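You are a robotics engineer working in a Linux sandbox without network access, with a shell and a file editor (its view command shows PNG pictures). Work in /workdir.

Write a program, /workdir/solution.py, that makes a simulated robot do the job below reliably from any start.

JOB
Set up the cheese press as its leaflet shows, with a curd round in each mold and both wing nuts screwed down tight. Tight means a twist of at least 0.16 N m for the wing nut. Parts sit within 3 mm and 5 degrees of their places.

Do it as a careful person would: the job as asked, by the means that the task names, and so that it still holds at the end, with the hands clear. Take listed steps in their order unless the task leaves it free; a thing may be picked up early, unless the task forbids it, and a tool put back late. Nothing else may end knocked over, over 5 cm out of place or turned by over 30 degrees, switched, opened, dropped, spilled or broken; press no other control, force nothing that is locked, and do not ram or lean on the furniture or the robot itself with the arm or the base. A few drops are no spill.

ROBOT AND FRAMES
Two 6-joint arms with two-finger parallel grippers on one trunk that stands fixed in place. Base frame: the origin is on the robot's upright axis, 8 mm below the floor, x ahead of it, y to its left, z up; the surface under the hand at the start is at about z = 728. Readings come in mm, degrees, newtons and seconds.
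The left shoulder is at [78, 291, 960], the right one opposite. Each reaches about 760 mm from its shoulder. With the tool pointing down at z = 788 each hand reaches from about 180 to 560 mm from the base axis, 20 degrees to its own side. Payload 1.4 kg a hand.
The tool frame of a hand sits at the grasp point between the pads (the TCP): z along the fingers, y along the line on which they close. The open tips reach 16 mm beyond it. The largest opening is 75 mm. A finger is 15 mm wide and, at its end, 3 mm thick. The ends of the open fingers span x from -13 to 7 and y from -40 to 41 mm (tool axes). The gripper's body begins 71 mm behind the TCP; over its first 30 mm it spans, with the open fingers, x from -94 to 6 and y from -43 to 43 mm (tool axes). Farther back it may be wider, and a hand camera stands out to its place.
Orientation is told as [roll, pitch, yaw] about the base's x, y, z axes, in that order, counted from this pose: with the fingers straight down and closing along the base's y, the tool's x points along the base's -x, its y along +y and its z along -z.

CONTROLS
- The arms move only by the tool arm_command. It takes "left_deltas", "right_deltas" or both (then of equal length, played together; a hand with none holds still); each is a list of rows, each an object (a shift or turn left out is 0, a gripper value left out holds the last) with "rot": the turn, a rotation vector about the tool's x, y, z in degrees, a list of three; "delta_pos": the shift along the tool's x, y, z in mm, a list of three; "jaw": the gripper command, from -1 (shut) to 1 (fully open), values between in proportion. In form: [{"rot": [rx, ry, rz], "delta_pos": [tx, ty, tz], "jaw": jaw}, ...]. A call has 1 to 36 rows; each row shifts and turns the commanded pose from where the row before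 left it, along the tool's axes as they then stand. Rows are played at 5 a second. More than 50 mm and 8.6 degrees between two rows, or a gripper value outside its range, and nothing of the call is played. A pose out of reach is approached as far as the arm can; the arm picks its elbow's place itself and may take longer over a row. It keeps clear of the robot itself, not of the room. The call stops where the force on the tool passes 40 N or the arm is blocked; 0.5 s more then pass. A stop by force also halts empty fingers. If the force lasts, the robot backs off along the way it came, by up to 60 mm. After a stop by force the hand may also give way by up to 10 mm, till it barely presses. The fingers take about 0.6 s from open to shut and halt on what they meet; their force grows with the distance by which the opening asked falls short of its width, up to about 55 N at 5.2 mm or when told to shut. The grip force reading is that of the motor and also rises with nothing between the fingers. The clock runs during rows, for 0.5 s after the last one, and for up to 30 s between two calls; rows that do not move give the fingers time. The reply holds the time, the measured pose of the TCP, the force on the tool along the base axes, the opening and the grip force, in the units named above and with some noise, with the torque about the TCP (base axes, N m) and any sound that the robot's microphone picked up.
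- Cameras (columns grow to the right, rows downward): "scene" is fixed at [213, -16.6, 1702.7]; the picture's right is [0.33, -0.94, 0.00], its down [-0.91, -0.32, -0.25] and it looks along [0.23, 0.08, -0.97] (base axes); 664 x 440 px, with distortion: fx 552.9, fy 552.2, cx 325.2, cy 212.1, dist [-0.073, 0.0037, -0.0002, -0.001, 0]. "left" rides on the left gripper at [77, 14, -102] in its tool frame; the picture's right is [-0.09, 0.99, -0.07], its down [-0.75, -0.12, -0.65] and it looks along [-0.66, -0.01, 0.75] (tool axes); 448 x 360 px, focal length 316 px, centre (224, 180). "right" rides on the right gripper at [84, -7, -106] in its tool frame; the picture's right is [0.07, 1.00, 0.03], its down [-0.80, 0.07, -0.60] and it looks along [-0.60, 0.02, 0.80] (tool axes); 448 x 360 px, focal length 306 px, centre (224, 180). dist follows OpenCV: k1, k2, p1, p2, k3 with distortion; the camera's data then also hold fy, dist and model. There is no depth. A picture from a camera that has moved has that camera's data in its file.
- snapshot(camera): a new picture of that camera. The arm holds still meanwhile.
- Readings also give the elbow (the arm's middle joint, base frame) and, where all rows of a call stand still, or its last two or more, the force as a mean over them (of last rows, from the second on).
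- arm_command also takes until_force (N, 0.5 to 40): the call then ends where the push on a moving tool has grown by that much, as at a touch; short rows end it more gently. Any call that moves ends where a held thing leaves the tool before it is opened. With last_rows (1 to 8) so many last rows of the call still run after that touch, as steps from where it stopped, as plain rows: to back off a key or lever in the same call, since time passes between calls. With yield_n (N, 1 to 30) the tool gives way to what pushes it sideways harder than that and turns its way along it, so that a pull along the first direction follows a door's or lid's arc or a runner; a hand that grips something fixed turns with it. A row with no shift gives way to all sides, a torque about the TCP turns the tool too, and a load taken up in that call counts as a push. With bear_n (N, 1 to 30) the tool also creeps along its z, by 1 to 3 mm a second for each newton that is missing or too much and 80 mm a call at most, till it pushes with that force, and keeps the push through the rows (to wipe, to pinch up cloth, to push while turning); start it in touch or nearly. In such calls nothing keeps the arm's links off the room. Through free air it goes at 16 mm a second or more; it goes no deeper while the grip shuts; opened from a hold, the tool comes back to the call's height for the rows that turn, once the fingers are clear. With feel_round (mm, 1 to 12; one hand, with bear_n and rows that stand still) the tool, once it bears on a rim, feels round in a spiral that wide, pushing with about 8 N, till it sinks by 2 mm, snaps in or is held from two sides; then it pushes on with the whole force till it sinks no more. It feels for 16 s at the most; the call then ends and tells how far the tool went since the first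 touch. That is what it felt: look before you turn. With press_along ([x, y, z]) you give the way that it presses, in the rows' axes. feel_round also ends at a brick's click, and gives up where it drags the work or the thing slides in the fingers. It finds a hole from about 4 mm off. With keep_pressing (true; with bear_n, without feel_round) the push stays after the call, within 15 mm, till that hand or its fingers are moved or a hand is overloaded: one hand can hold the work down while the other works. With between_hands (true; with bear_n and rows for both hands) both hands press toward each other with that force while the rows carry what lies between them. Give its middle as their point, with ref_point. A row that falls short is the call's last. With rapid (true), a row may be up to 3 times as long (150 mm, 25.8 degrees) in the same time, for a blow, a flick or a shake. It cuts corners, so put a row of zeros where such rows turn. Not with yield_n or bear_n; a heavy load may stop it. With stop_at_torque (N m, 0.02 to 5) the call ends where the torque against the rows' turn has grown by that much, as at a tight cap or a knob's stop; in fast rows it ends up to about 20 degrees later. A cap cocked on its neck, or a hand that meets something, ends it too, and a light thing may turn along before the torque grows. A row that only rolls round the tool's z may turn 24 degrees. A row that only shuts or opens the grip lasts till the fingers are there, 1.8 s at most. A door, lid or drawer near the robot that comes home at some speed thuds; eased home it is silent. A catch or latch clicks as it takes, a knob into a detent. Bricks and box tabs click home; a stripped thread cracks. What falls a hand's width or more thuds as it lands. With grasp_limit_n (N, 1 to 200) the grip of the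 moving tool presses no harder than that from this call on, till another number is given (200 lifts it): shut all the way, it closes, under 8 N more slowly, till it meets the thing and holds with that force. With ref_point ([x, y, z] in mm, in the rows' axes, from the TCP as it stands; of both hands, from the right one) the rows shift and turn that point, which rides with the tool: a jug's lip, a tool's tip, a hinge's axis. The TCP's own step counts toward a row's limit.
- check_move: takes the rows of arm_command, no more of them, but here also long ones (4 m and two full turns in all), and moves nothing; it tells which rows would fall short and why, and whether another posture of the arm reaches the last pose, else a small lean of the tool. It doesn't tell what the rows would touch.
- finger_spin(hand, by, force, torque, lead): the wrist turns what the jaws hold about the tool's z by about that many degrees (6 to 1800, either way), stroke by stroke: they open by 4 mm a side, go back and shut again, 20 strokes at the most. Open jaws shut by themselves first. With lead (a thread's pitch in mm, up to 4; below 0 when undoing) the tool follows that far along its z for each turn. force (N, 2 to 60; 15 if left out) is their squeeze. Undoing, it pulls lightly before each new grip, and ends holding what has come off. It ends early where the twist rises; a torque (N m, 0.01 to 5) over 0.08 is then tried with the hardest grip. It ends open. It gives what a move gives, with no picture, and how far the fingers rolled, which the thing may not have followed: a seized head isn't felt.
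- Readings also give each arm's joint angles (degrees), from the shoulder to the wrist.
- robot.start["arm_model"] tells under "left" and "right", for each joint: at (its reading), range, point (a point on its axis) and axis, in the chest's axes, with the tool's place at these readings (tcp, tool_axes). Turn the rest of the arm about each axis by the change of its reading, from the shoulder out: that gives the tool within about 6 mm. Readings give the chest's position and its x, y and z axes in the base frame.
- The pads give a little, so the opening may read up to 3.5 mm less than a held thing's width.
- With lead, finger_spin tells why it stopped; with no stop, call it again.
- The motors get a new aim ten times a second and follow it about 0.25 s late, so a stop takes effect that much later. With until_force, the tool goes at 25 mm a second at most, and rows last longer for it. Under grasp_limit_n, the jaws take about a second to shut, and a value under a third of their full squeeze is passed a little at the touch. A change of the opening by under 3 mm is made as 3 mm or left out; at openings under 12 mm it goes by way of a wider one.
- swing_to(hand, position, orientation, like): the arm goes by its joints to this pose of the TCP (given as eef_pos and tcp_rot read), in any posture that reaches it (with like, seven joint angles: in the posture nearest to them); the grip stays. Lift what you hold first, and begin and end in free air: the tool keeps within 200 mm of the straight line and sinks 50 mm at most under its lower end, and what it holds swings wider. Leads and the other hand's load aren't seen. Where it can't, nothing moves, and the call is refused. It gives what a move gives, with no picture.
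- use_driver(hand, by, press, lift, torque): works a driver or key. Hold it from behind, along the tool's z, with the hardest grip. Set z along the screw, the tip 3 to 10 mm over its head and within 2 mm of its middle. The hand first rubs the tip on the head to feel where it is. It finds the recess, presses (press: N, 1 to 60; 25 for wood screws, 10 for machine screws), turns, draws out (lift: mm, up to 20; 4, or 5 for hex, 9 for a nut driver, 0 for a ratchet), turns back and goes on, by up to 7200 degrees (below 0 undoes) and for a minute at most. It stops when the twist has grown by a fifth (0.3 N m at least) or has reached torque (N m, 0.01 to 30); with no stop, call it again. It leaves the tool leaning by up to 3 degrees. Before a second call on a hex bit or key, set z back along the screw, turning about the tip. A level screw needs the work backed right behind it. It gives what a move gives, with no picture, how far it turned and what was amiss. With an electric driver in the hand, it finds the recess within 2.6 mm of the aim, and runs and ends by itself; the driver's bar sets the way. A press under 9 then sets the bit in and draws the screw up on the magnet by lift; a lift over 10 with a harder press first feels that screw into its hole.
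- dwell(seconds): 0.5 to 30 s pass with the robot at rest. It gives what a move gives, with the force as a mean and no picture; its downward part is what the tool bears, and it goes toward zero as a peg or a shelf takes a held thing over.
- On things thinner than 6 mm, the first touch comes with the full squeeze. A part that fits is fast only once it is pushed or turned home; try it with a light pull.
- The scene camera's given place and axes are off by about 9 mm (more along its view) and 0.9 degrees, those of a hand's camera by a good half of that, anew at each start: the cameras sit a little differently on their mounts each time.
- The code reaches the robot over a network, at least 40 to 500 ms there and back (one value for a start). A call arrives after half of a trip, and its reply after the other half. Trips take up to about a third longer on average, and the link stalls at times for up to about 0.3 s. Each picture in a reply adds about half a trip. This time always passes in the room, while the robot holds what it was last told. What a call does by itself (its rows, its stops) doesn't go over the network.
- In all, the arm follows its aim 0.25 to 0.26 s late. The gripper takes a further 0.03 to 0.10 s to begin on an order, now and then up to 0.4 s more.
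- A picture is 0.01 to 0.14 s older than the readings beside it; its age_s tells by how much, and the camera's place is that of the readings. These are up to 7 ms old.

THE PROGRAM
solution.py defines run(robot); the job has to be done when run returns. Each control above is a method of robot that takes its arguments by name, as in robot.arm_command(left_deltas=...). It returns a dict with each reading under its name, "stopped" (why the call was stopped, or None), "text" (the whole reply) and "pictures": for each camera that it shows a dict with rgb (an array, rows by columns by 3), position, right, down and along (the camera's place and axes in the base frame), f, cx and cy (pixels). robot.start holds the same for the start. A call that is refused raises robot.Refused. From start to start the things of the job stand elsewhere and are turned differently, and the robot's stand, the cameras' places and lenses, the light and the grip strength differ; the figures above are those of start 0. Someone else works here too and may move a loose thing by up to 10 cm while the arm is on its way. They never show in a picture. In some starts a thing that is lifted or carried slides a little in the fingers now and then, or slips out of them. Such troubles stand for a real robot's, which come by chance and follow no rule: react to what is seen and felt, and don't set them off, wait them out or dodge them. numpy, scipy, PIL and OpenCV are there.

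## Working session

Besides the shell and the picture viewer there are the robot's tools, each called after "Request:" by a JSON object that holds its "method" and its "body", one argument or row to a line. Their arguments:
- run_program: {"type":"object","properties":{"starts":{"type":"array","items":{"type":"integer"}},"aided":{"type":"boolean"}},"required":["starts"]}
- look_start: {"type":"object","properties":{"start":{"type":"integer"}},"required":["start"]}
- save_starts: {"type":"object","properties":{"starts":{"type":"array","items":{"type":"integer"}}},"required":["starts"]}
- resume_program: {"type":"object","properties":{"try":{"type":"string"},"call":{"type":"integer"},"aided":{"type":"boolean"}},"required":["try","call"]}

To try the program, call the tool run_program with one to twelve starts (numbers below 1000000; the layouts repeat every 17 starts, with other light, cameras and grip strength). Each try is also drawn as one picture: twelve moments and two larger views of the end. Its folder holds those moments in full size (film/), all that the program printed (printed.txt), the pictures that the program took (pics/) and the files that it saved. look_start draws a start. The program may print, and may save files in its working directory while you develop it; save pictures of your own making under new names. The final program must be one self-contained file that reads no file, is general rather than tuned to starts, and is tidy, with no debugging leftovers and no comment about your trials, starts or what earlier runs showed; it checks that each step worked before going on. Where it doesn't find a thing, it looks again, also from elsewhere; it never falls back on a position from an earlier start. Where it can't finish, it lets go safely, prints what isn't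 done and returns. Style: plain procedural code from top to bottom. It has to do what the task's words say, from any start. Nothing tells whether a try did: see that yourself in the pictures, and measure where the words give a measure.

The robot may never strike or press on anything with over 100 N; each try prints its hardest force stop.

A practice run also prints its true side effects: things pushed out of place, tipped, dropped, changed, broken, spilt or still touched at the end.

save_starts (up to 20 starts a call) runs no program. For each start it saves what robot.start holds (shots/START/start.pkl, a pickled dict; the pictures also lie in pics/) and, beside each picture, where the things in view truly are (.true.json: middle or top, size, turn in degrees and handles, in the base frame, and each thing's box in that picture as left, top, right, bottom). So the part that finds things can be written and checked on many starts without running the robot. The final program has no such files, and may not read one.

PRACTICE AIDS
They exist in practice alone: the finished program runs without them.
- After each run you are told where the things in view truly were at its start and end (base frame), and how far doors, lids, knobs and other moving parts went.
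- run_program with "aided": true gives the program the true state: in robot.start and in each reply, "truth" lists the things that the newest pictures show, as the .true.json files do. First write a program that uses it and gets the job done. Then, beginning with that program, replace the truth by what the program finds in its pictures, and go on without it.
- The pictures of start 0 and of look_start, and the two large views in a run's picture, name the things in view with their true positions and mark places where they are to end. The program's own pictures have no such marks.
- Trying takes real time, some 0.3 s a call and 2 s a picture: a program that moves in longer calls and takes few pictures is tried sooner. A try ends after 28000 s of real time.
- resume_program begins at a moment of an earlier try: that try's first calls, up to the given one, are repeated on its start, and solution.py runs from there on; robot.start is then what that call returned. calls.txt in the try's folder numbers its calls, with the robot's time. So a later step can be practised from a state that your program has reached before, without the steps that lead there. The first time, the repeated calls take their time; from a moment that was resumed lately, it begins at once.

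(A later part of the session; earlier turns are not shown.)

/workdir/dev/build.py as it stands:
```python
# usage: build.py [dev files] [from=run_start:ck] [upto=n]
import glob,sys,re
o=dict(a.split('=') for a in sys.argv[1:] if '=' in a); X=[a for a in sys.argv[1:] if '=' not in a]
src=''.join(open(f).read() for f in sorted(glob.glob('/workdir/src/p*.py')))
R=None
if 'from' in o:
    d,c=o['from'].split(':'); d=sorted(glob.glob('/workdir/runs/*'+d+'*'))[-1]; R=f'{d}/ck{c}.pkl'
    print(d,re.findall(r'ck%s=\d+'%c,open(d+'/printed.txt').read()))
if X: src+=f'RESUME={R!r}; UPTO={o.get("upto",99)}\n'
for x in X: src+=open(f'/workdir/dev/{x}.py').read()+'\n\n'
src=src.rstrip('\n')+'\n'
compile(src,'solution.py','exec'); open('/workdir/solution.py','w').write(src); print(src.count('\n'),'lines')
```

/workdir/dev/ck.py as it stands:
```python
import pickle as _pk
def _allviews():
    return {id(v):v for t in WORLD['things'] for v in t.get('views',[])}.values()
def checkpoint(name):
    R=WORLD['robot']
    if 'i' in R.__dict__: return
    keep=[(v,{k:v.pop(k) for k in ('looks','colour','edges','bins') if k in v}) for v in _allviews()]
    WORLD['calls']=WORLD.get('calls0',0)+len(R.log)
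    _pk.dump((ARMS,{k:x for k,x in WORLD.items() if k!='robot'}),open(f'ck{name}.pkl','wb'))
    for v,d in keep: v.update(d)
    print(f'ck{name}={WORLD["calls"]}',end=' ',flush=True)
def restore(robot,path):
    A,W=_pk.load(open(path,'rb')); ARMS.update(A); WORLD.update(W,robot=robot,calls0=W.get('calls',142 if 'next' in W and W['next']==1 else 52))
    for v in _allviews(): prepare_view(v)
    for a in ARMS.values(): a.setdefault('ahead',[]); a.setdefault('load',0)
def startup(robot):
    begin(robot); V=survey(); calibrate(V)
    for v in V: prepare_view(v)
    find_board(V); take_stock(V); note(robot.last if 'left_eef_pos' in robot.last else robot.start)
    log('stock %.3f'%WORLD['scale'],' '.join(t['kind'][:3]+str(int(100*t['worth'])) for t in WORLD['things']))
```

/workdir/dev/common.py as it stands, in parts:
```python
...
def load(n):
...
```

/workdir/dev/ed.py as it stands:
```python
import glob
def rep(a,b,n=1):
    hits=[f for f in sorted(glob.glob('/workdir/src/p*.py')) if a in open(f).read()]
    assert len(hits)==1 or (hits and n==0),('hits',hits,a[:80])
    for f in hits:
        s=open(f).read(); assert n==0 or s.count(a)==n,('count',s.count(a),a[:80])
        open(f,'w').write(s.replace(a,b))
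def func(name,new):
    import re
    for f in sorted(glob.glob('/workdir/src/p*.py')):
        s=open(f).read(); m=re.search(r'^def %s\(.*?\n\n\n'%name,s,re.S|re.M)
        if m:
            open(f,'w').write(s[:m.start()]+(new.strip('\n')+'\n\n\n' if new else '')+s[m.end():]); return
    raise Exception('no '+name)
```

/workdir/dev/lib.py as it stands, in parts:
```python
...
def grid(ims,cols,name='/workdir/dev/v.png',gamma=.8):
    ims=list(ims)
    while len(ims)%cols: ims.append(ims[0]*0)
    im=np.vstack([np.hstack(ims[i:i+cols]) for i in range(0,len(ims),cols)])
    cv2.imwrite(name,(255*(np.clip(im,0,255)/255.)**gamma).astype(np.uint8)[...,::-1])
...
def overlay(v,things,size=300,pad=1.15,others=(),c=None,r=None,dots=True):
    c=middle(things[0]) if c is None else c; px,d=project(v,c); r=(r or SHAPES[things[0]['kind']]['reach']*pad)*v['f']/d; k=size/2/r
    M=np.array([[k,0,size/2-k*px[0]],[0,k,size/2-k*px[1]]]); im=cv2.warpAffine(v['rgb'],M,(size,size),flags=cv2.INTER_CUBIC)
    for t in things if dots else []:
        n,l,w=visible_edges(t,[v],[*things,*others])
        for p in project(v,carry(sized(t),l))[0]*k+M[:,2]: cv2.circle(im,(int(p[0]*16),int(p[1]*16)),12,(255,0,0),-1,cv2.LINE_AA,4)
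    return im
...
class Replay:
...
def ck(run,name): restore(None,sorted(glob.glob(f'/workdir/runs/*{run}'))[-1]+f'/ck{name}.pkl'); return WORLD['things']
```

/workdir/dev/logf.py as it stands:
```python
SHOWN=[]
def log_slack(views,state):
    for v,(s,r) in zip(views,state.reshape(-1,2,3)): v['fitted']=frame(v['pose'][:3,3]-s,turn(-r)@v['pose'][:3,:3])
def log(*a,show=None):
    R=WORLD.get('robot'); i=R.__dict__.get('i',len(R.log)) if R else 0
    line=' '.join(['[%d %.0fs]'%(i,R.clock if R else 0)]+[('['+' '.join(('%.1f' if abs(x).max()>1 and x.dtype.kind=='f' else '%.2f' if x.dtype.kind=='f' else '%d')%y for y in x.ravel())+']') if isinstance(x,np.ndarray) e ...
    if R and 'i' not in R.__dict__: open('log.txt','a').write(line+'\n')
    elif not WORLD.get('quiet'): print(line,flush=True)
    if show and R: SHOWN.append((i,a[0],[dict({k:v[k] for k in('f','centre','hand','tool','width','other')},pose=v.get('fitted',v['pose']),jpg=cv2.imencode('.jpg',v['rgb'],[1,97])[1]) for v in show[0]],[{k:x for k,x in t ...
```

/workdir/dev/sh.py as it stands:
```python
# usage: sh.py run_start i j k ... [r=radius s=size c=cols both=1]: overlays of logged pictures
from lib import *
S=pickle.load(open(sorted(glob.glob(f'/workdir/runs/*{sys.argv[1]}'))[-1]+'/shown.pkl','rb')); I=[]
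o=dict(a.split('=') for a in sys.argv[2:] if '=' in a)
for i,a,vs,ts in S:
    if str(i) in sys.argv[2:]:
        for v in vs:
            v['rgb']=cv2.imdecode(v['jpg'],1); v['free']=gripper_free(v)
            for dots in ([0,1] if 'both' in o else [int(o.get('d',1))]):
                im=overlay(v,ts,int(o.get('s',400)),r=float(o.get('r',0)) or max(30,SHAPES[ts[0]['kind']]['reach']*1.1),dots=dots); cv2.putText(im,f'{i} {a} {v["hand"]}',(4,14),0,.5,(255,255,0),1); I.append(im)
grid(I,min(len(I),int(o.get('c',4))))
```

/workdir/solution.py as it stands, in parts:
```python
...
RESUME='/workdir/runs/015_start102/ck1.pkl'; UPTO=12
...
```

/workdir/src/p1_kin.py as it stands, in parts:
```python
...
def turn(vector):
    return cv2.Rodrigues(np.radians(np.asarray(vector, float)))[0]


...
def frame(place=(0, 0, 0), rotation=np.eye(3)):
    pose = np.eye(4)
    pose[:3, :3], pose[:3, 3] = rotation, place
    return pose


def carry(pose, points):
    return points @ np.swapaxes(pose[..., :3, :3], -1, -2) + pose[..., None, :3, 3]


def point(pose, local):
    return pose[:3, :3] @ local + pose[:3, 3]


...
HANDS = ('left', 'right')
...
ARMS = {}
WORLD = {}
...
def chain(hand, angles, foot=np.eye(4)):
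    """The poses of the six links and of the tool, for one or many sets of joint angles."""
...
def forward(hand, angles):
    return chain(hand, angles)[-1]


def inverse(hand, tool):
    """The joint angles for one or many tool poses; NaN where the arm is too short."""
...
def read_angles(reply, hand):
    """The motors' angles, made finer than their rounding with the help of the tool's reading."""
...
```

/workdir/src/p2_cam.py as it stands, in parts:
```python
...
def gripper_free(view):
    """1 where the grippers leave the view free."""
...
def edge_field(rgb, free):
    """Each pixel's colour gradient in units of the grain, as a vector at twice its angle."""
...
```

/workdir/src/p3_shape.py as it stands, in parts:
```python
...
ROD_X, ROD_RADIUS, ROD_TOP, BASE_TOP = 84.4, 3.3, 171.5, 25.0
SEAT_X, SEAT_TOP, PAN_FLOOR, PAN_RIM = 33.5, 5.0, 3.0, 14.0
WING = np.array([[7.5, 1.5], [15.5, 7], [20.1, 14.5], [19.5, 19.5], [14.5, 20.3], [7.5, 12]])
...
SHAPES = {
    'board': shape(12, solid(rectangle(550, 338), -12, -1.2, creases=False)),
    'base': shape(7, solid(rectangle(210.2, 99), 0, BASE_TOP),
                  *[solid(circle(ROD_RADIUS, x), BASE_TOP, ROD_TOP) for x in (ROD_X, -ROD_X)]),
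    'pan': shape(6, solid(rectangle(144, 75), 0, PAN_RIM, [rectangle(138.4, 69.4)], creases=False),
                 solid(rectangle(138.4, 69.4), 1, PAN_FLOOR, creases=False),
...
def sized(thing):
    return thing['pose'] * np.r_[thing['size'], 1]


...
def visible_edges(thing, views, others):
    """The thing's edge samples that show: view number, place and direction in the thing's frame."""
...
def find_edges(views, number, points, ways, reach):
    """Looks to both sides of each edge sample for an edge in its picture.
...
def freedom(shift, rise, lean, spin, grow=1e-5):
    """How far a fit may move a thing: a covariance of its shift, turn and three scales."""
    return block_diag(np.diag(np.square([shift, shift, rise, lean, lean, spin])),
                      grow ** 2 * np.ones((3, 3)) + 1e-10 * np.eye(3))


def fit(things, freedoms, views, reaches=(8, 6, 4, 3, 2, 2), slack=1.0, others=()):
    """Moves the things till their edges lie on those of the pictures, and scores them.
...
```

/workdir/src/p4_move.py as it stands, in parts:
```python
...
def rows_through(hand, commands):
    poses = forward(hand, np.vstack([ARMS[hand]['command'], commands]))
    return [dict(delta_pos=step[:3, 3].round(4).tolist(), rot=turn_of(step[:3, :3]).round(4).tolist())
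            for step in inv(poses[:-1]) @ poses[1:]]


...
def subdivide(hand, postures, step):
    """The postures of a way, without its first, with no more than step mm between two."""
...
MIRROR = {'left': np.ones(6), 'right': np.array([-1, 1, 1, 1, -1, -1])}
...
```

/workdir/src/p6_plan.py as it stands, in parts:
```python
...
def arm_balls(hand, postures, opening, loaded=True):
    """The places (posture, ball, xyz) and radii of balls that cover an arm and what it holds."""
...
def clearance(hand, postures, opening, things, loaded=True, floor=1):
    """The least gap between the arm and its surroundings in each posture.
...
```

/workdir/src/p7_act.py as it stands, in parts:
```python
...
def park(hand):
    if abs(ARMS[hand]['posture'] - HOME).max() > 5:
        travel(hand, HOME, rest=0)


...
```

```bash
cd /workdir/dev && cat > t15.py <<'EOF'
from lib import *
def moves(d,P=None):
    R=Replay(d); out=[]
    P=P or {h:forward(h,read_angles(R.start,h)) for h in HANDS}; Q={h:None for h in HANDS}
    for i,(n,k,o) in enumerate(R.log):
        if isinstance(o,str) or 'left_eef_pos' not in o: continue
        for h in HANDS:
            rows=k.get(h+'_deltas',[]); C=[inverse(h,P[h])]
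            for r in rows: P[h]=P[h]@frame(r.get('delta_pos',[0,0,0]),turn(r.get('rot',[0,0,0]))); C.append(inverse(h,P[h]))
            q=read_angles(o,h)
            if rows and Q[h] is not None: out.append(dict(i=i+1,h=h,C=np.array(C),q0=Q[h],q=q,w=o[h+'_grip_width'],d=d))
            if (o['stopped'] and rows) or k.get('hand')==h: P[h]=forward(h,q)
            Q[h]=q
    return out,P
if __name__=='__main__':
    M,P=moves('014_start102'); m,P=moves('015_start102',P); m2,P=moves('016_start102',P)
    print(m2[-1]['q'],m2[-1]['C'][-1])
    for e in m2:
        if e['h']=='left' and 70<=e['i']<=92: print(e['i'],len(e['C'])-1,e['q'].round(0),'moved',(e['q']-e['q0']).round(1),'cmd-q',(e['C'][-1]-e['q']).round(1))
    for c in '234':
        ck('016_start102',c); print([(a['friction'],a['sag']) for a in ARMS.values()])
    import matplotlib
EOF
python t15.py 2>&1 | grep -v Error
```

```text
[-70.99  31.67   9.74 -51.2   65.18  81.7 ] [-44.62  36.72  34.78 -41.07  62.64 127.42]
70 3 [-10.  53. -17. -62.  -3.  -1.] moved [ 0.1 -0.1  0.8 -0.3 -0.3  0.1] cmd-q [ 57.1  -5.6  44.3 -35.1  -7.5  -9.6]
71 3 [-10.  53. -17. -62.  -3.  -1.] moved [ 0.1 -0.  -0.   0.  -0.1 -0.1] cmd-q [ 57.4  -6.5  44.4 -34.1  -7.7 -10.2]
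72 3 [-10.  53. -17. -62.  -3.  -1.] moved [-0.  -0.   0.1 -0.   0.  -0. ] cmd-q [ 57.4  -6.5  44.3 -34.1  -7.7 -10.2]
73 3 [-10.  53. -18. -59.  -3.  -1.] moved [-0.1 -0.6 -0.8  2.5 -0.1  0. ] cmd-q [ 57.4  -9.4  44.8 -33.6  -7.7 -10. ]
74 6 [ -9.  47. -15. -57.  -6.  -4.] moved [ 0.8 -5.9  2.8  2.1 -2.5 -3.3] cmd-q [ 59.1  -9.3  45.3 -31.6  -8.3 -12.2]
76 22 [-57.  31.   1. -23.  39. 106.] moved [-48.1 -15.4  16.1  34.6  44.6 110.2] cmd-q [ 34.3 -12.1  45.4 -24.9  -5.1  12.6]
80 3 [-57.  32.   1. -24.  39. 107.] moved [ 0.1  1.  -0.  -1.6  0.3  0.5] cmd-q [ 34.6 -11.1  45.5 -26.9  -4.9  12.6]
81 7 [-57.  33.   2. -26.  39. 106.] moved [ 0.1  0.7  0.9 -2.1  0.1 -0.3] cmd-q [ 34.4  -8.8  45.  -28.   -5.1  12.3]
84 3 [-57.  32.   1. -23.  40. 107.] moved [-0.1 -0.4 -1.5  3.2  0.3  0.9] cmd-q [ 34.4 -16.3  45.8 -24.4  -4.4  12.6]
85 8 [-57.  33.   2. -26.  40. 106.] moved [-0.   0.9  1.8 -3.1  0.  -0.8] cmd-q [ 33.9  -8.9  44.6 -27.6  -5.   12.4]
88 6 [-58.  36.   3. -29.  40. 108.] moved [-0.5  3.2  0.6 -2.6  0.8  1.6] cmd-q [ 33.3  -6.5  43.1 -28.3  -5.1  13.8]
89 3 [-58.  37.   4. -30.  41. 108.] moved [ 0.   0.2  0.8 -1.4  0.2 -0. ] cmd-q [ 33.2  -5.5  42.3 -28.2  -5.4  13.4]
90 6 [-58.  37.   4. -32.  41. 108.] moved [-0.1  0.6  0.5 -1.5  0.4 -0.3] cmd-q [ 33.1  -3.8  41.7 -28.8  -5.8  13.1]
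[(array([0.2 , 1.2 , 0.82, 0.65, 0.66, 0.5 ]), array([ 0.  , -0.02,  0.04, -0.04,  0.  ,  0.  ])), (array([0.19, 0.86, 0.64, 0.56, 0.82, 0.61]), array([-0.13, -0.62, -0.15,  0.21,  0.06,  0.16]))]
[(array([0.24, 1.13, 0.76, 0.69, 0.77, 0.54]), array([ 0.  ,  0.11,  0.09, -0.03,  0.  ,  0.  ])), (array([0.25, 0.87, 0.63, 0.57, 0.81, 0.57]), array([ 0.  , -0.61, -0.16,  0.19,  0.05,  0.11]))]
[(array([0.23, 1.25, 0.73, 0.68, 0.84, 0.57]), array([ 0.  , -0.05, -0.02, -0.02,  0.  ,  0.  ])), (array([0.25, 0.93, 0.65, 0.57, 0.83, 0.54]), array([ 0.01, -0.27, -0.19,  0.2 ,  0.08,  0.07]))]
Traceback (most recent call last):
  File "/workdir/dev/t15.py", line 22, in <module>
    import matplotlib
```

```bash
cd /workdir/dev && sed -i "s/def moves(d,P=None):/def moves(d,P=None,n=None):/; s/enumerate(R.log):/enumerate(R.log[:n]):/; s/moves('015_start102',P)/moves('015_start102',P,90)/; /matplotlib/d; /for c in '234'/,+1d" t15.py && python t15.py
cat > x6.py <<'EOF'
import re
def run(robot):
    restore(robot,RESUME); rng=np.random.default_rng(1); out=[]; WORLD['clutter']=WORLD['clutter']*0
    for h in HANDS: park(h)
    while len(out)<500:
        h=HANDS[len(out)%2]
        q=rng.uniform([-100,-30,-60,-150,-86,-116],[40,90,83,-4,86,116])*MIRROR[h]
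        C=subdivide(h,[ARMS[h]['command'],q],48)
        if len(C)>36 or clearance(h,C+ARMS[h]['posture']-ARMS[h]['angles'],75,[]).min()<0: continue
        t=robot.check_move(**{h+'_deltas':rows_through(h,C)})['text']
        out.append((h,C,t))
    _pk.dump(out,open('probe.pkl','wb'))
EOF
python build.py logf ck x6 rec from=014_start102:s
```

```text
[-70.99  31.67   9.74 -51.2   65.18  81.7 ] [-72.08  34.15  10.57 -52.21  69.8   84.71]
70 3 [-10.  53. -17. -62.  -3.  -1.] moved [ 0.1 -0.1  0.8 -0.3 -0.3  0.1] cmd-q [-0.1 -0.7  0.7 -0.5 -0.6  0.5]
71 3 [-10.  53. -17. -62.  -3.  -1.] moved [ 0.1 -0.  -0.   0.  -0.1 -0.1] cmd-q [-0.  -1.3  0.6  0.3 -0.8  0. ]
72 3 [-10.  53. -17. -62.  -3.  -1.] moved [-0.  -0.   0.1 -0.   0.  -0. ] cmd-q [ 0.  -1.2  0.6  0.3 -0.8  0.1]
73 3 [-10.  53. -18. -59.  -3.  -1.] moved [-0.1 -0.6 -0.8  2.5 -0.1  0. ] cmd-q [-0.  -1.9 -1.2  0.9 -0.7  0.1]
74 6 [ -9.  47. -15. -57.  -6.  -4.] moved [ 0.8 -5.9  2.8  2.1 -2.5 -3.3] cmd-q [ 0.5 -1.7  0.8  0.3 -1.  -0.8]
76 22 [-57.  31.   1. -23.  39. 106.] moved [-48.1 -15.4  16.1  34.6  44.6 110.2] cmd-q [-0.1  0.9 -0.2  0.9  1.1  0.4]
80 3 [-57.  32.   1. -24.  39. 107.] moved [ 0.1  1.  -0.  -1.6  0.3  0.5] cmd-q [ 0.1  0.9  0.4 -0.7  1.   0.3]
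81 7 [-57.  33.   2. -26.  39. 106.] moved [ 0.1  0.7  0.9 -2.1  0.1 -0.3] cmd-q [ 0.1  1.3  1.  -1.2  0.9 -0.1]
84 3 [-57.  32.   1. -23.  40. 107.] moved [-0.1 -0.4 -1.5  3.2  0.3  0.9] cmd-q [-0.2 -1.8 -0.3 -0.1  1.1  0.1]
85 8 [-57.  33.   2. -26.  40. 106.] moved [-0.   0.9  1.8 -3.1  0.  -0.8] cmd-q [-0.2  0.9  0.9 -1.1  1.1 -0.4]
88 6 [-58.  36.   3. -29.  40. 108.] moved [-0.5  3.2  0.6 -2.6  0.8  1.6] cmd-q [-0.3  0.6  1.1 -1.3  1.3  0.4]
89 3 [-58.  37.   4. -30.  41. 108.] moved [ 0.   0.2  0.8 -1.4  0.2 -0. ] cmd-q [-0.3  0.9  0.8 -1.   1.1 -0.1]
90 6 [-58.  37.   4. -32.  41. 108.] moved [-0.1  0.6  0.5 -1.5  0.4 -0.3] cmd-q [-0.2  1.3  1.1 -1.3  0.7 -0.5]
/workdir/runs/014_start102 []
1672 lines
```

Request:
{"method": "resume_program", "body": {
  "try": "014_start102",
  "call": 52,
  "aided": true
}}

```text
start 102: the program ran to its end; ended at 118 s after 500 calls; force stops 0; side effects: none; picture: runs/017_start102/film.png
truly, at the start (base frame, mm): press base middle [468.0, -3.0, 829.0], turned -97.0 degrees; drip pan middle [350.0, 17.0, 752.0], turned 83.0 degrees; pressure bar middle [234.0, -2.0, 750.0], turned -97.0 degrees; curd round middle [386.0, 215.0, 760.0], turned 84.0 degrees; cheese mold middle [575.0, 203.0, 764.0], turned -162.0 degrees; wooden follower middle [567.0, 111.0, 756.0], turned -108.0 degrees; blue spring middle [455.0, 128.0, 754.0], turned 167.0 degrees; thick washer middle [311.0, 205.0, 746.0], turned -27.0 degrees; curd round middle [452.0, -211.0, 760.0], turned -65.0 degrees; cheese mold middle [562.0, -147.0, 766.0], turned -108.0 degrees; wooden follower middle [346.0, -187.0, 762.0], turned -1.0 degrees; blue spring middle [264.0, -142.0, 754.0], turned -14.0 degrees; thick washer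 middle [285.0, -180.0, 746.0], turned -134.0 degrees; wing nut middle [245.0, 138.0, 750.0], turned -119.0 degrees; wing nut middle [289.0, -242.0, 752.0], turned 33.0 degrees; blue work board middle [376.0, 9.0, 735.0], turned -90.0 degrees
truly, at the end (base frame, mm): press base middle [468.0, -3.0, 829.0], turned -97.0 degrees; drip pan middle [350.0, 17.0, 752.0], turned 83.0 degrees; pressure bar middle [234.0, -2.0, 750.0], turned -97.0 degrees; curd round middle [386.0, 215.0, 760.0], turned 84.0 degrees; cheese mold middle [575.0, 203.0, 764.0], turned -162.0 degrees; wooden follower middle [567.0, 111.0, 756.0], turned -108.0 degrees; blue spring middle [455.0, 128.0, 754.0], turned 167.0 degrees; thick washer middle [311.0, 205.0, 746.0], turned -27.0 degrees; curd round middle [452.0, -211.0, 760.0], turned -65.0 degrees; cheese mold middle [562.0, -147.0, 766.0], turned -108.0 degrees; wooden follower middle [346.0, -187.0, 762.0], turned -1.0 degrees; blue spring middle [264.0, -142.0, 754.0], turned -14.0 degrees; thick washer middle [285.0, -180.0, 746.0], turned -134.0 degrees; wing nut middle [245.0, 138.0, 750.0], turned -119.0 degrees; wing nut middle [289.0, -242.0, 752.0], turned 33.0 degrees; napkin middle [280.0, -374.0, 748.0], its own corners [[359.0, -297.0, 773.0], [201.0, -307.0, 742.0], [210.0, -439.0, 733.0], [365.0, -410.0, 739.0]], 24% lying open
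real 64 s, robot 61 s
```

```bash
cd /workdir/dev && cat > t16.py <<'EOF'
from lib import *
import re,collections
O=pickle.load(open('../runs/017_start102/probe.pkl','rb'))
print(collections.Counter(re.sub(r'[-\d.,]+','',t)[:110] for h,C,t in O).most_common(6))
for h,C,t in O:
    m=re.search(r'rows? (\d+)',t)
    if m and 'short' in t:
        q=C[int(m.group(1))-1]; L=chain(h,q); print(h[0],(q*MIRROR[h]).round(),L[3][:3,3].round(),L[6][:3,3].round(),re.search(r'\(row \d+: ([^;]*)',t).group(1)[-30:])
EOF
python t16.py | head -50
```

```text
[('every row is in reach', 458), ("right hand would fall short: row  (row : the arm would meet the robot's body; short by  mm and  degrees; no cl", 5), ("right hand would fall short: row   (row : the arm would meet the robot's body; short by  mm and  degrees; no c", 4), ("left hand would fall short: row    (row : the arm would meet the robot's body; short by  mm and  degrees; no c", 4), ("left hand would fall short: row  (row : the arm would meet the robot's body; short by  mm and  degrees; no cle", 4), ("left hand would fall short: row     (row : the arm would meet the robot's body; short by  mm and  degrees; no ", 3)]
r [ -81.   -6.  -18. -100.  -31.   17.] [  91. -110. 1376.] [  30.  102. 1456.] rm would meet the robot's body
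l [-77.  -9.  33. -56. -48.  85.] [ 110.   79. 1174.] [ -22.  -31. 1042.] rm would meet the robot's body
r [-78.  31. -39. -45. -38. -85.] [ 139.   83. 1280.] [ 108.  277. 1139.] e arm would meet the other arm
l [-77. -10. -23. -61.  -7.  88.] [  92.  159. 1405.] [  82.  -82. 1423.] rm would meet the robot's body
r [-83. -11. -10. -63. -20.  75.] [  83. -125. 1364.] [  15.  100. 1331.] rm would meet the robot's body
l [-74. -14.  43. -41. -45.  63.] [ 115.  107. 1150.] [-21.  53. 986.] rm would meet the robot's body
l [ -85.  -17.   15. -103.  -33.   51.] [  76.  115. 1282.] [ -27.  -89. 1307.] rm would meet the robot's body
r [-98.  47. -27. -10. -52. -43.] [  -8.  158. 1114.] [-111.   77.  923.] rm would meet the robot's body
l [-88. -13. -14. -93. -10. -43.] [  65.  152. 1384.] [  75.  -73. 1480.] rm would meet the robot's body
r [ -68.  -17.   -5. -105.  -64.   47.] [ 113. -166. 1361.] [   1.   -2. 1408.] rm would meet the robot's body
r [ -71.  -22.   -9. -116.  -15.   15.] [  93. -202. 1383.] [  94.  -31. 1553.] rm would meet the robot's body
l [-88.  25.  19. -68. -81.  63.] [  71.  -49. 1070.] [ -99.  -60. 1005.] rm would meet the robot's body
l [ -74.  -26.   25. -129.  -68.  -18.] [ 101.  157. 1260.] [  -3.  -20. 1322.] rm would meet the robot's body
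l [ -76.  -24.    3. -114.   -4.   71.] [  90.  183. 1345.] [  85.   -3. 1502.] rm would meet the robot's body
r [ -73.   17.  -14. -101.  -41.   99.] [ 159.   30. 1258.] [  71.  233. 1288.] e arm would meet the other arm
r [ -45.   -9.  -40. -122.  -60.   70.] [ 128. -232. 1444.] [  36.  -91. 1562.] rm would meet the robot's body
l [-63. -13. -31. -64. -59.  53.] [ 103.  217. 1431.] [  21.   26. 1447.] rm would meet the robot's body
r [-84.  24. -52. -11. -75. -65.] [  91.   18. 1366.] [ -50.  113. 1231.] rm would meet the robot's body
r [ -81.   10.   50. -125.  -73.   71.] [  96.  -61. 1038.] [-63.  32. 991.] rm would meet the robot's body
r [-83. -20. -14. -90.   4. -37.] [  72. -200. 1395.] [ 135.   11. 1500.] rm would meet the robot's body
r [-84.   2. -12. -21. -43.  42.] [  89.  -40. 1324.] [ -38.   35. 1156.] rm would meet the robot's body
r [ -83.  -22.   14. -145.  -17.  -99.] [  79. -147. 1299.] [  86.  -41. 1521.] rm would meet the robot's body
r [-84.  17.  10. -79.   3.  69.] [  96.   42. 1156.] [ 82. 227. 996.] e arm would meet the other arm
l [-81.  -8.  21. -96. -74. -43.] [  96.   68. 1224.] [ -31.  -97. 1173.] rm would meet the robot's body
r [ -70.   -3.  -23. -125.  -54.  -74.] [ 130. -114. 1385.] [  66.   29. 1558.] rm would meet the robot's body
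r [-71. -11. -39. -58. -31. -81.] [  87. -223. 1446.] [ 117.   10. 1514.] rm would meet the robot's body
l [-70. -26. -13. -70. -63. -67.] [  81.  243. 1397.] [  21.   28. 1440.] rm would meet the robot's body
l [-99.  14. -36. -77.  76.  -5.] [  16.   13. 1363.] [ 159. -126. 1336.] rm would meet the robot's body
r [-82. -12.  36. -72. -37.  16.] [  90.  -88. 1173.] [  -3.   44. 1007.] rm would meet the robot's body
r [-80. -20. -36. -51.   2. -27.] [  62. -286. 1444.] [ 129.  -53. 1476.] rm would meet the robot's body
r [ -59.  -15.  -49.  -31.  -56. -109.] [  63. -294. 1461.] [  68.  -64. 1490.] rm would meet the robot's body
l [-63. -13. -30. -68. -37.  70.] [ 104.  213. 1429.] [  65.   -4. 1480.] rm would meet the robot's body
l [ -68.  -14.  -18. -103.  -63.  -12.] [ 108.  178. 1396.] [  26.   -6. 1477.] rm would meet the robot's body
l [-88. -14. -14. -86. -10. -19.] [  64.  158. 1385.] [  57.  -78. 1448.] rm would meet the robot's body
l [   6.  -16.  -43. -140.  -43.   94.] [  79.  302. 1455.] [  36.  152. 1612.] ke that pose from this posture
r [ -82.   18.   29. -101.  -40.   67.] [ 106.    9. 1075.] [-12. 160. 958.] rm would meet the robot's body
l [-81.   1. -39. -87.   0. -44.] [  89.  119. 1421.] [ 154.  -89. 1532.] rm would meet the robot's body
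l [-70.  -9. -29. -67. -46.  48.] [ 106.  175. 1420.] [  29.  -32. 1436.] rm would meet the robot's body
r [-26. -11.  50. -15. -28.  98.] [ 238. -212. 1112.] [ 118. -142.  926.] rm would meet the robot's body
l [-84.  19. -11.  -5. -61.  28.] [  96.  -56. 1235.] [ -63.  -26. 1100.] rm would meet the robot's body
l [-70. -21.  -9. -85. -48. -72.] [  96.  200. 1380.] [  76.  -22. 1460.] rm would meet the robot's body
r [ -53.  -10.  -38. -111.  -54.   22.] [ 116. -227. 1442.] [  59.  -64. 1576.] rm would meet the robot's body
```

```bash
cd /workdir/dev && cat > t16.py <<'EOF'
from lib import *
import re,collections
O=pickle.load(open('../runs/017_start102/probe.pkl','rb')); ck('014_start102','s'); WORLD['level']=np.eye(4)
for h in HANDS: ARMS[h]['calibration']=ARMS[h]['calibration']*0
F=[];G=[]
for h,C,t in O:
    m=re.search(r'rows? (\d+)',t); n=int(m.group(1))-1 if m and 'short' in t else len(C)
    if n<len(C) and 'body' in t: F.append(arm_balls(h,C[n],75))
    G+=[arm_balls(h,C[n-1],75)]
best=[]
for x0 in range(-60,61,10):
  for hx in (0,20,40):
   for hy in (0,20,40):
    d=lambda b:(np.hypot(np.maximum(abs(b[0][:,0]-x0)-hx,0),np.maximum(abs(b[0][:,1])-hy,0))-b[1]).min()
    f=np.sort([d(b) for b in F]); g=np.array([d(b) for b in G]); best.append(((g<f[-3]).sum(),x0,hx,hy,f[-6:].round()))
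for b in sorted(best,key=lambda b:b[0])[:5]: print(b)
p,r=arm_balls('left',np.array([-72.08,34.15,10.57,-52.21,69.8,84.71]),75)
for k in np.argsort(p[:,0]-r)[:6]: print(k,len(r),p[k],r[k])
print(forward('left',np.array([-72.08,34.15,10.57,-52.21,69.8,84.71])))
EOF
python t16.py
```

```text
(np.int64(74), -60, 0, 40, array([ 96.,  98., 101., 103., 109., 170.]))
(np.int64(75), -50, 0, 40, array([ 87.,  88.,  91.,  95.,  99., 162.]))
(np.int64(78), -60, 20, 40, array([ 77.,  79.,  81.,  87.,  89., 155.]))
(np.int64(78), -40, 0, 40, array([ 77.,  79.,  81.,  87.,  89., 155.]))
(np.int64(81), -50, 20, 40, array([ 68.,  69.,  71.,  79.,  80., 147.]))
61 104 [  98.97  179.49 1117.34] 55.0
62 104 [ 111.75  139.96 1178.58] 55.0
63 104 [ 132.41   76.09 1189.51] 48.0
64 104 [ 144.43   38.91 1150.81] 48.0
65 104 [ 156.46    1.73 1112.11] 48.0
66 104 [ 167.39  -32.08 1076.93] 48.0
[[ -0.32  -0.28   0.91 318.1 ]
 [ -0.13   0.96   0.25 -40.06]
 [ -0.94  -0.04  -0.34 877.22]
 [  0.     0.     0.     1.  ]]
```

```bash
cd /workdir/dev && grep "sight" ../runs/016_start102/log.txt | head -8 | cut -c1-160; python sh.py 016_start102 23 28 113 s=420 r=45 c=3
```

```text
[15 228s] sight base [-2.5 -1.0 0.3] [0.73 0.56] curd [-0.2 1.6 1.2] [0.57 0.13 0.00] [0.48 0.28] [43 48]
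[19 233s] sight base [0.38 -0.66 -0.44] [0.76 0.55] curd [0.27 -0.40 0.21] [0.62 0.76 -0.10] [0.36 0.47] [43 43]
[23 236s] sight base [0.53 -0.32 0.25] [0.76 0.55] curd [-0.46 0.59 -0.51] [0.49 0.38 -0.00] [0.50 0.41] [44 43]
[42 267s] sight base [1.1 -1.0 0.8] [0.58 0.54] curd [1.5 0.7 -0.8] [0.42 -0.46 0.13] [0.58 0.50] [52 27]
[46 271s] sight base [-0.39 -0.33 -0.13] [0.44 0.56] curd [0.09 0.13 -0.37] [0.11 -0.09 -0.03] [0.59 0.36] [42 19]
[50 275s] sight base [-0.13 0.12 -0.03] [0.44 0.55] curd [-0.10 0.21 -0.37] [0.01 0.04 0.02] [0.55 0.45] [41 22]
[54 278s] sight base [0.14 -0.01 0.29] [0.44 0.56] curd [-0.07 0.14 -0.15] [0.02 -0.02 -0.00] [0.59 0.44] [42 19]
[58 282s] sight base [-0.29 -0.34 -0.11] [0.43 0.57] curd [-0.16 0.36 -0.51] [0.08 0.01 0.01] [0.55 0.44] [43 20]
```

View /workdir/dev/v.png

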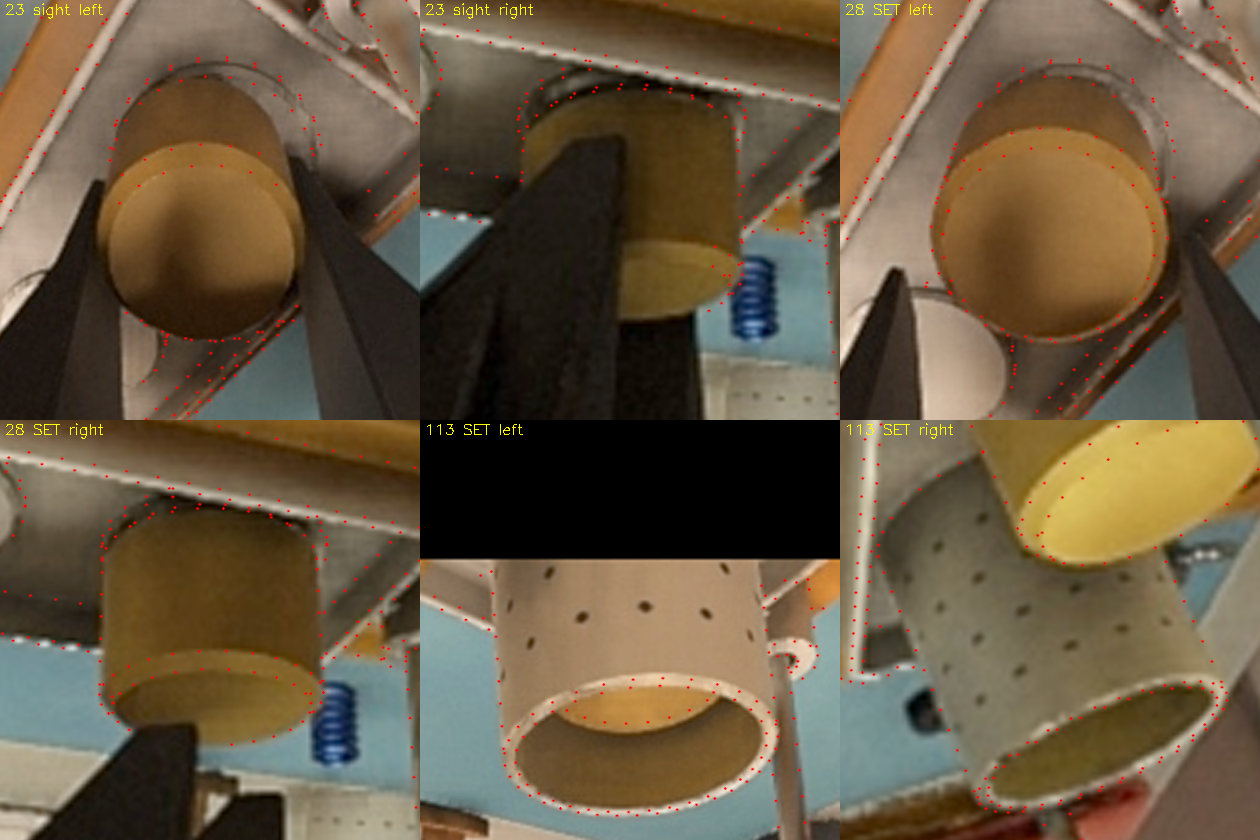

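```bash
cd /workdir/dev && cat dims.py | head -40; cat >> lib.py <<'EOF'
def shown(run):
    S=pickle.load(open(sorted(glob.glob(f'/workdir/runs/*{run}'))[-1]+'/shown.pkl','rb')); return S
def revive(v):
    v['rgb']=cv2.imdecode(v['jpg'],1); v['free']=gripper_free(v); v['edges']=edge_field(v['rgb'],v['free']); v['colour']=np.log(cv2.GaussianBlur(v['rgb'].astype(np.float32),(0,0),1.0)+10); return v
EOF
python sh.py 015_start102 64 90 s=520 r=100 c=3
```

```text
from lib import *
import warnings; warnings.simplefilter('ignore')
M={'base':(dict(L=211,W=99.7,T=25,X=84.5,r=3.9,H=171.9),lambda L,W,T,X,r,H:shape(7,solid(rectangle(L,W),0,T),*[solid(circle(r,x),T,H) for x in(X,-X)])),
'pan':(dict(L=142,W=75,H=17,w=2.5,F=2.9,S=5.8,r=24,sx=33,X=84.5,R=9.5,h=4.6,T=21.3),lambda L,W,H,w,F,S,r,sx,X,R,h,T:shape(5,solid(rectangle(L,W),0,H,[rectangle(L-2*w,W-2*w)],creases=False),solid(rectangle(L-2*w,W-2*w),.5,F,creases=False),*[solid(circle(r,x),F,S) for x in(sx,-sx)],*[solid(circle(R,x),0,T,[circle(h,x)]) for x in(X,-X)])),
'bar':(dict(L=201.5,W=30.6,H=17.4,h=4.6,X=84.5),lambda L,W,H,h,X:shape(6,solid(rectangle(L,W),0,H,[circle(h,x) for x in(X,-X)]))),
'follower':(dict(R=23.75,T=7.7,r=10.6,H=40.2),lambda R,T,r,H:shape(4,solid(circle(R),0,T),solid(circle(r),T,H))),
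'mold':(dict(R=27.8,r=25.6,H=57.6),lambda R,r,H:shape(5,solid(circle(R),0,H,[circle(r)]))),
'curd':(dict(R=23,r=20.4,c=2.6,H=36.4),lambda R,r,c,H:shape(5,solid(circle(R),c,H-c),solid(circle(r),0,H))),
'washer':(dict(R=12,r=4.6,H=8.7),lambda R,r,H:shape(3,solid(circle(R),0,H,[circle(r)]))),
'spring':(dict(R=8.2,r=5.5,H=24.7,b=.4),lambda R,r,H,b:shape(3,solid(circle(R),b,H,[circle(r)])))}
def tune(k,D,rise=.15):
    p,f=M[k]; p=dict(p)
    def obj(p,refit=False):
        SHAPES[k]=f(**p); s=[]
        for th,vs in D:
            if refit: z=th['pose'][2,3]; fit([th],[freedom(3,rise,.1,2)],vs,(3,2,2),.3)
            n,l,w=visible_edges(th,vs,()); P=sized(th); o,c,_=find_edges(vs,n,carry(P,l),w@P[:3,:3].T,3); s.append((c*np.exp(-(o/1.)**2)).mean())
        return np.mean(s)
    for st in (2,1,.5,.3,.15):
        b=obj(p,True)
        for a in p:
            for sg in (1,-1):
                for _ in range(3):
                    q=dict(p); q[a]+=sg*st; s=obj(q)
                    if s<=b: break
                    p,b=q,s
    print(k,len(D),'%.3f'%b,{a:round(x,1) for a,x in p.items()},flush=True)
if __name__=='__main__':
  D={}
  for n in (102,103,105,108,110,111,112):
    V=load_state(f'd{n}')
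    for v in V: v.pop('colour'); v.pop('rgb')
    for th in WORLD['things']:
        t=min([t for t in WORLD['true'] if t['kind']==th['kind']],key=lambda t:norm(t['at']-middle(th)))
        if t['tilt']<1 and th['kind'] in sys.argv[1:]:
            th['pose']=frame([*middle(th)[:2],ground(middle(th))+.3],turn(Z*heading(th['pose'][:,0]))); D.setdefault(th['kind'],[]).append((th,best_views(V,middle(th),10)))
  for k in D: tune(k,D[k])
```

View /workdir/dev/v.png

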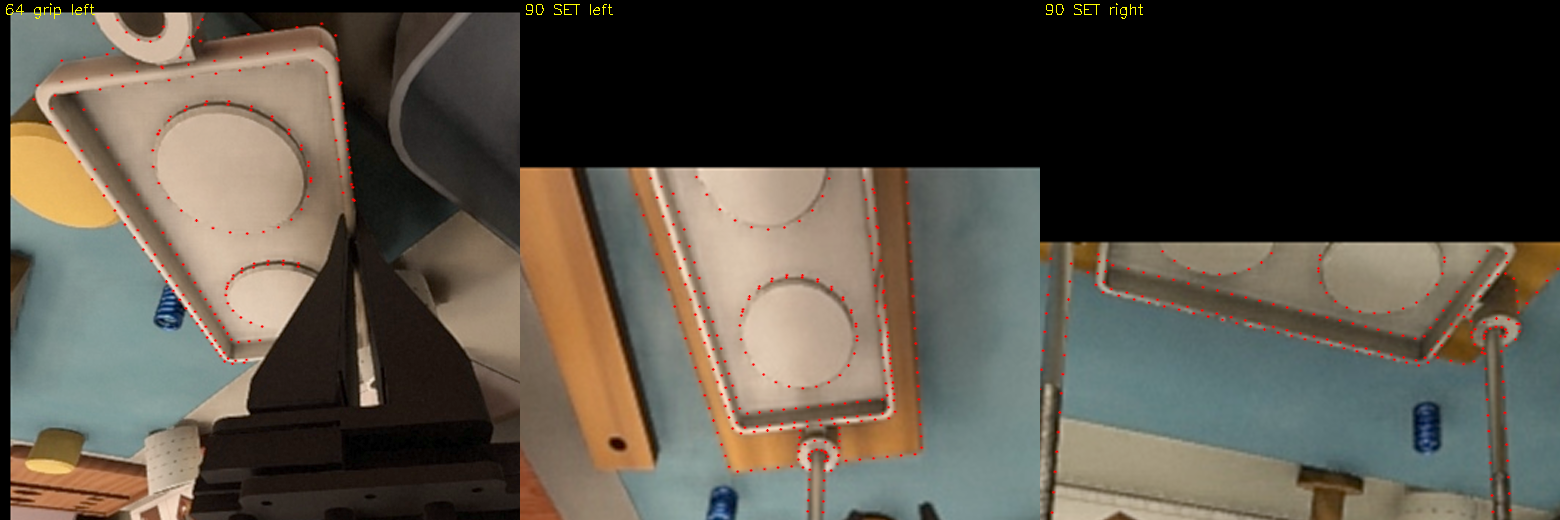

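```bash
cd /workdir/dev && cat > dims2.py <<'EOF'
from dims import *
def tune2(k,D,fixed=(),**init):
    p,f=M[k]; p=dict(p,**init)
    def obj(p,refit=False):
        SHAPES[k]=f(**p); s=[]
        for th,vs,ot in D:
            if refit: fit([th],[freedom(2,2,1,2)],vs,(4,3,2),.3,ot)
            n,l,w=visible_edges(th,vs,ot); P=sized(th); o,c,_=find_edges(vs,n,carry(P,l),w@P[:3,:3].T,3); s.append((c*np.exp(-(o/1.2)**2)).mean())
        return np.mean(s)
    for st in (1,.6,.4,.25,.15):
        b=obj(p,True)
        for a in p:
            for sg in (1,-1)*(a not in fixed):
                for _ in range(3):
                    q=dict(p); q[a]+=sg*st; s=obj(q)
                    if s<=b: break
                    p,b=q,s
    print(k,len(D),'%.3f'%b,{a:round(x,1) for a,x in p.items()},flush=True)
def data(k,runs,n=14):
    D=[]
    for r in runs:
        for i,a,vs,ts in shown(r):
            for t in ts:
                if t['kind']==k and t['score']>.4 and (t is ts[0] or a=='SET'): D.append((t,vs,ts))
    D=D[::len(D)//n+1]
    for t,vs,ts in D: [revive(v) for v in vs]
    return D
if __name__=='__main__':
    R=['015_start102','016_start102']
    tune2('pan',data('pan',R,16),('X','T'),L=144,H=16,F=4.4,S=8.1,r=24.6,sx=33.5,X=84.4,h=4.5)
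    tune2('base',data('base',R),('X',),L=210.2,W=99,X=84.4,r=3.3,H=171.5)
EOF
python dims2.py
```

```text
pan 14 0.623 {'L': 144.2, 'W': 75, 'H': 16, 'w': 2.5, 'F': 5.6, 'S': 3.9, 'r': 24.4, 'sx': 33.8, 'X': 84.4, 'R': 9.7, 'h': 4.2, 'T': 21.3}
base 8 0.665 {'L': 210.2, 'W': 99, 'T': 25, 'X': 84.4, 'r': 3.4, 'H': 171.5}
```

```bash
cd /workdir/dev && python - <<'EOF'
from ed import *
rep("SEAT_X, SEAT_TOP, PAN_FLOOR, PAN_RIM = 33.5, 5.0, 3.0, 14.0","SEAT_X, SEAT_TOP, PAN_FLOOR, PAN_RIM = 33.8, 7.8, 4.6, 17.0")
EOF
cat > t17.py <<'EOF'
from dims2 import *
R=Replay('016_start102'); print([t for t in R.log[112][2]['truth'] if t['name'] in('drip pan','press base')])
D=data('pan',['015_start102'],50); I=[]
for t,vs,ts in D: fit([t],[freedom(2,3,1,2)],vs,(6,4,3,2,2),.3,ts); print('%.2f'%t['score'],end=' ')
t,vs,ts=D[-2]; 
for v in vs: I.append(overlay(v,[t],700,c=point(sized(t),[55*(1 if v['hand']=='left' else -1),0,8]),r=48,others=ts))
grid(I,2)
EOF
python t17.py
```

```text
[{'name': 'press base', 'centre': [328.0, 2.0, 829.0], 'size': [215.0, 102.0, 175.0], 'yaw': -89.0, 'tilt': 0, 'foot_top_z': [741.0, 917.0]}, {'name': 'drip pan', 'centre': [328.0, 3.0, 779.0], 'size': [192.0, 76.0, 22.0], 'yaw': 91.0, 'tilt': 0, 'foot_top_z': [769.0, 790.0]}]
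0.61 0.52 0.54 0.57 0.63 0.61 0.42 0.41 0.40 0.39 0.64 
```

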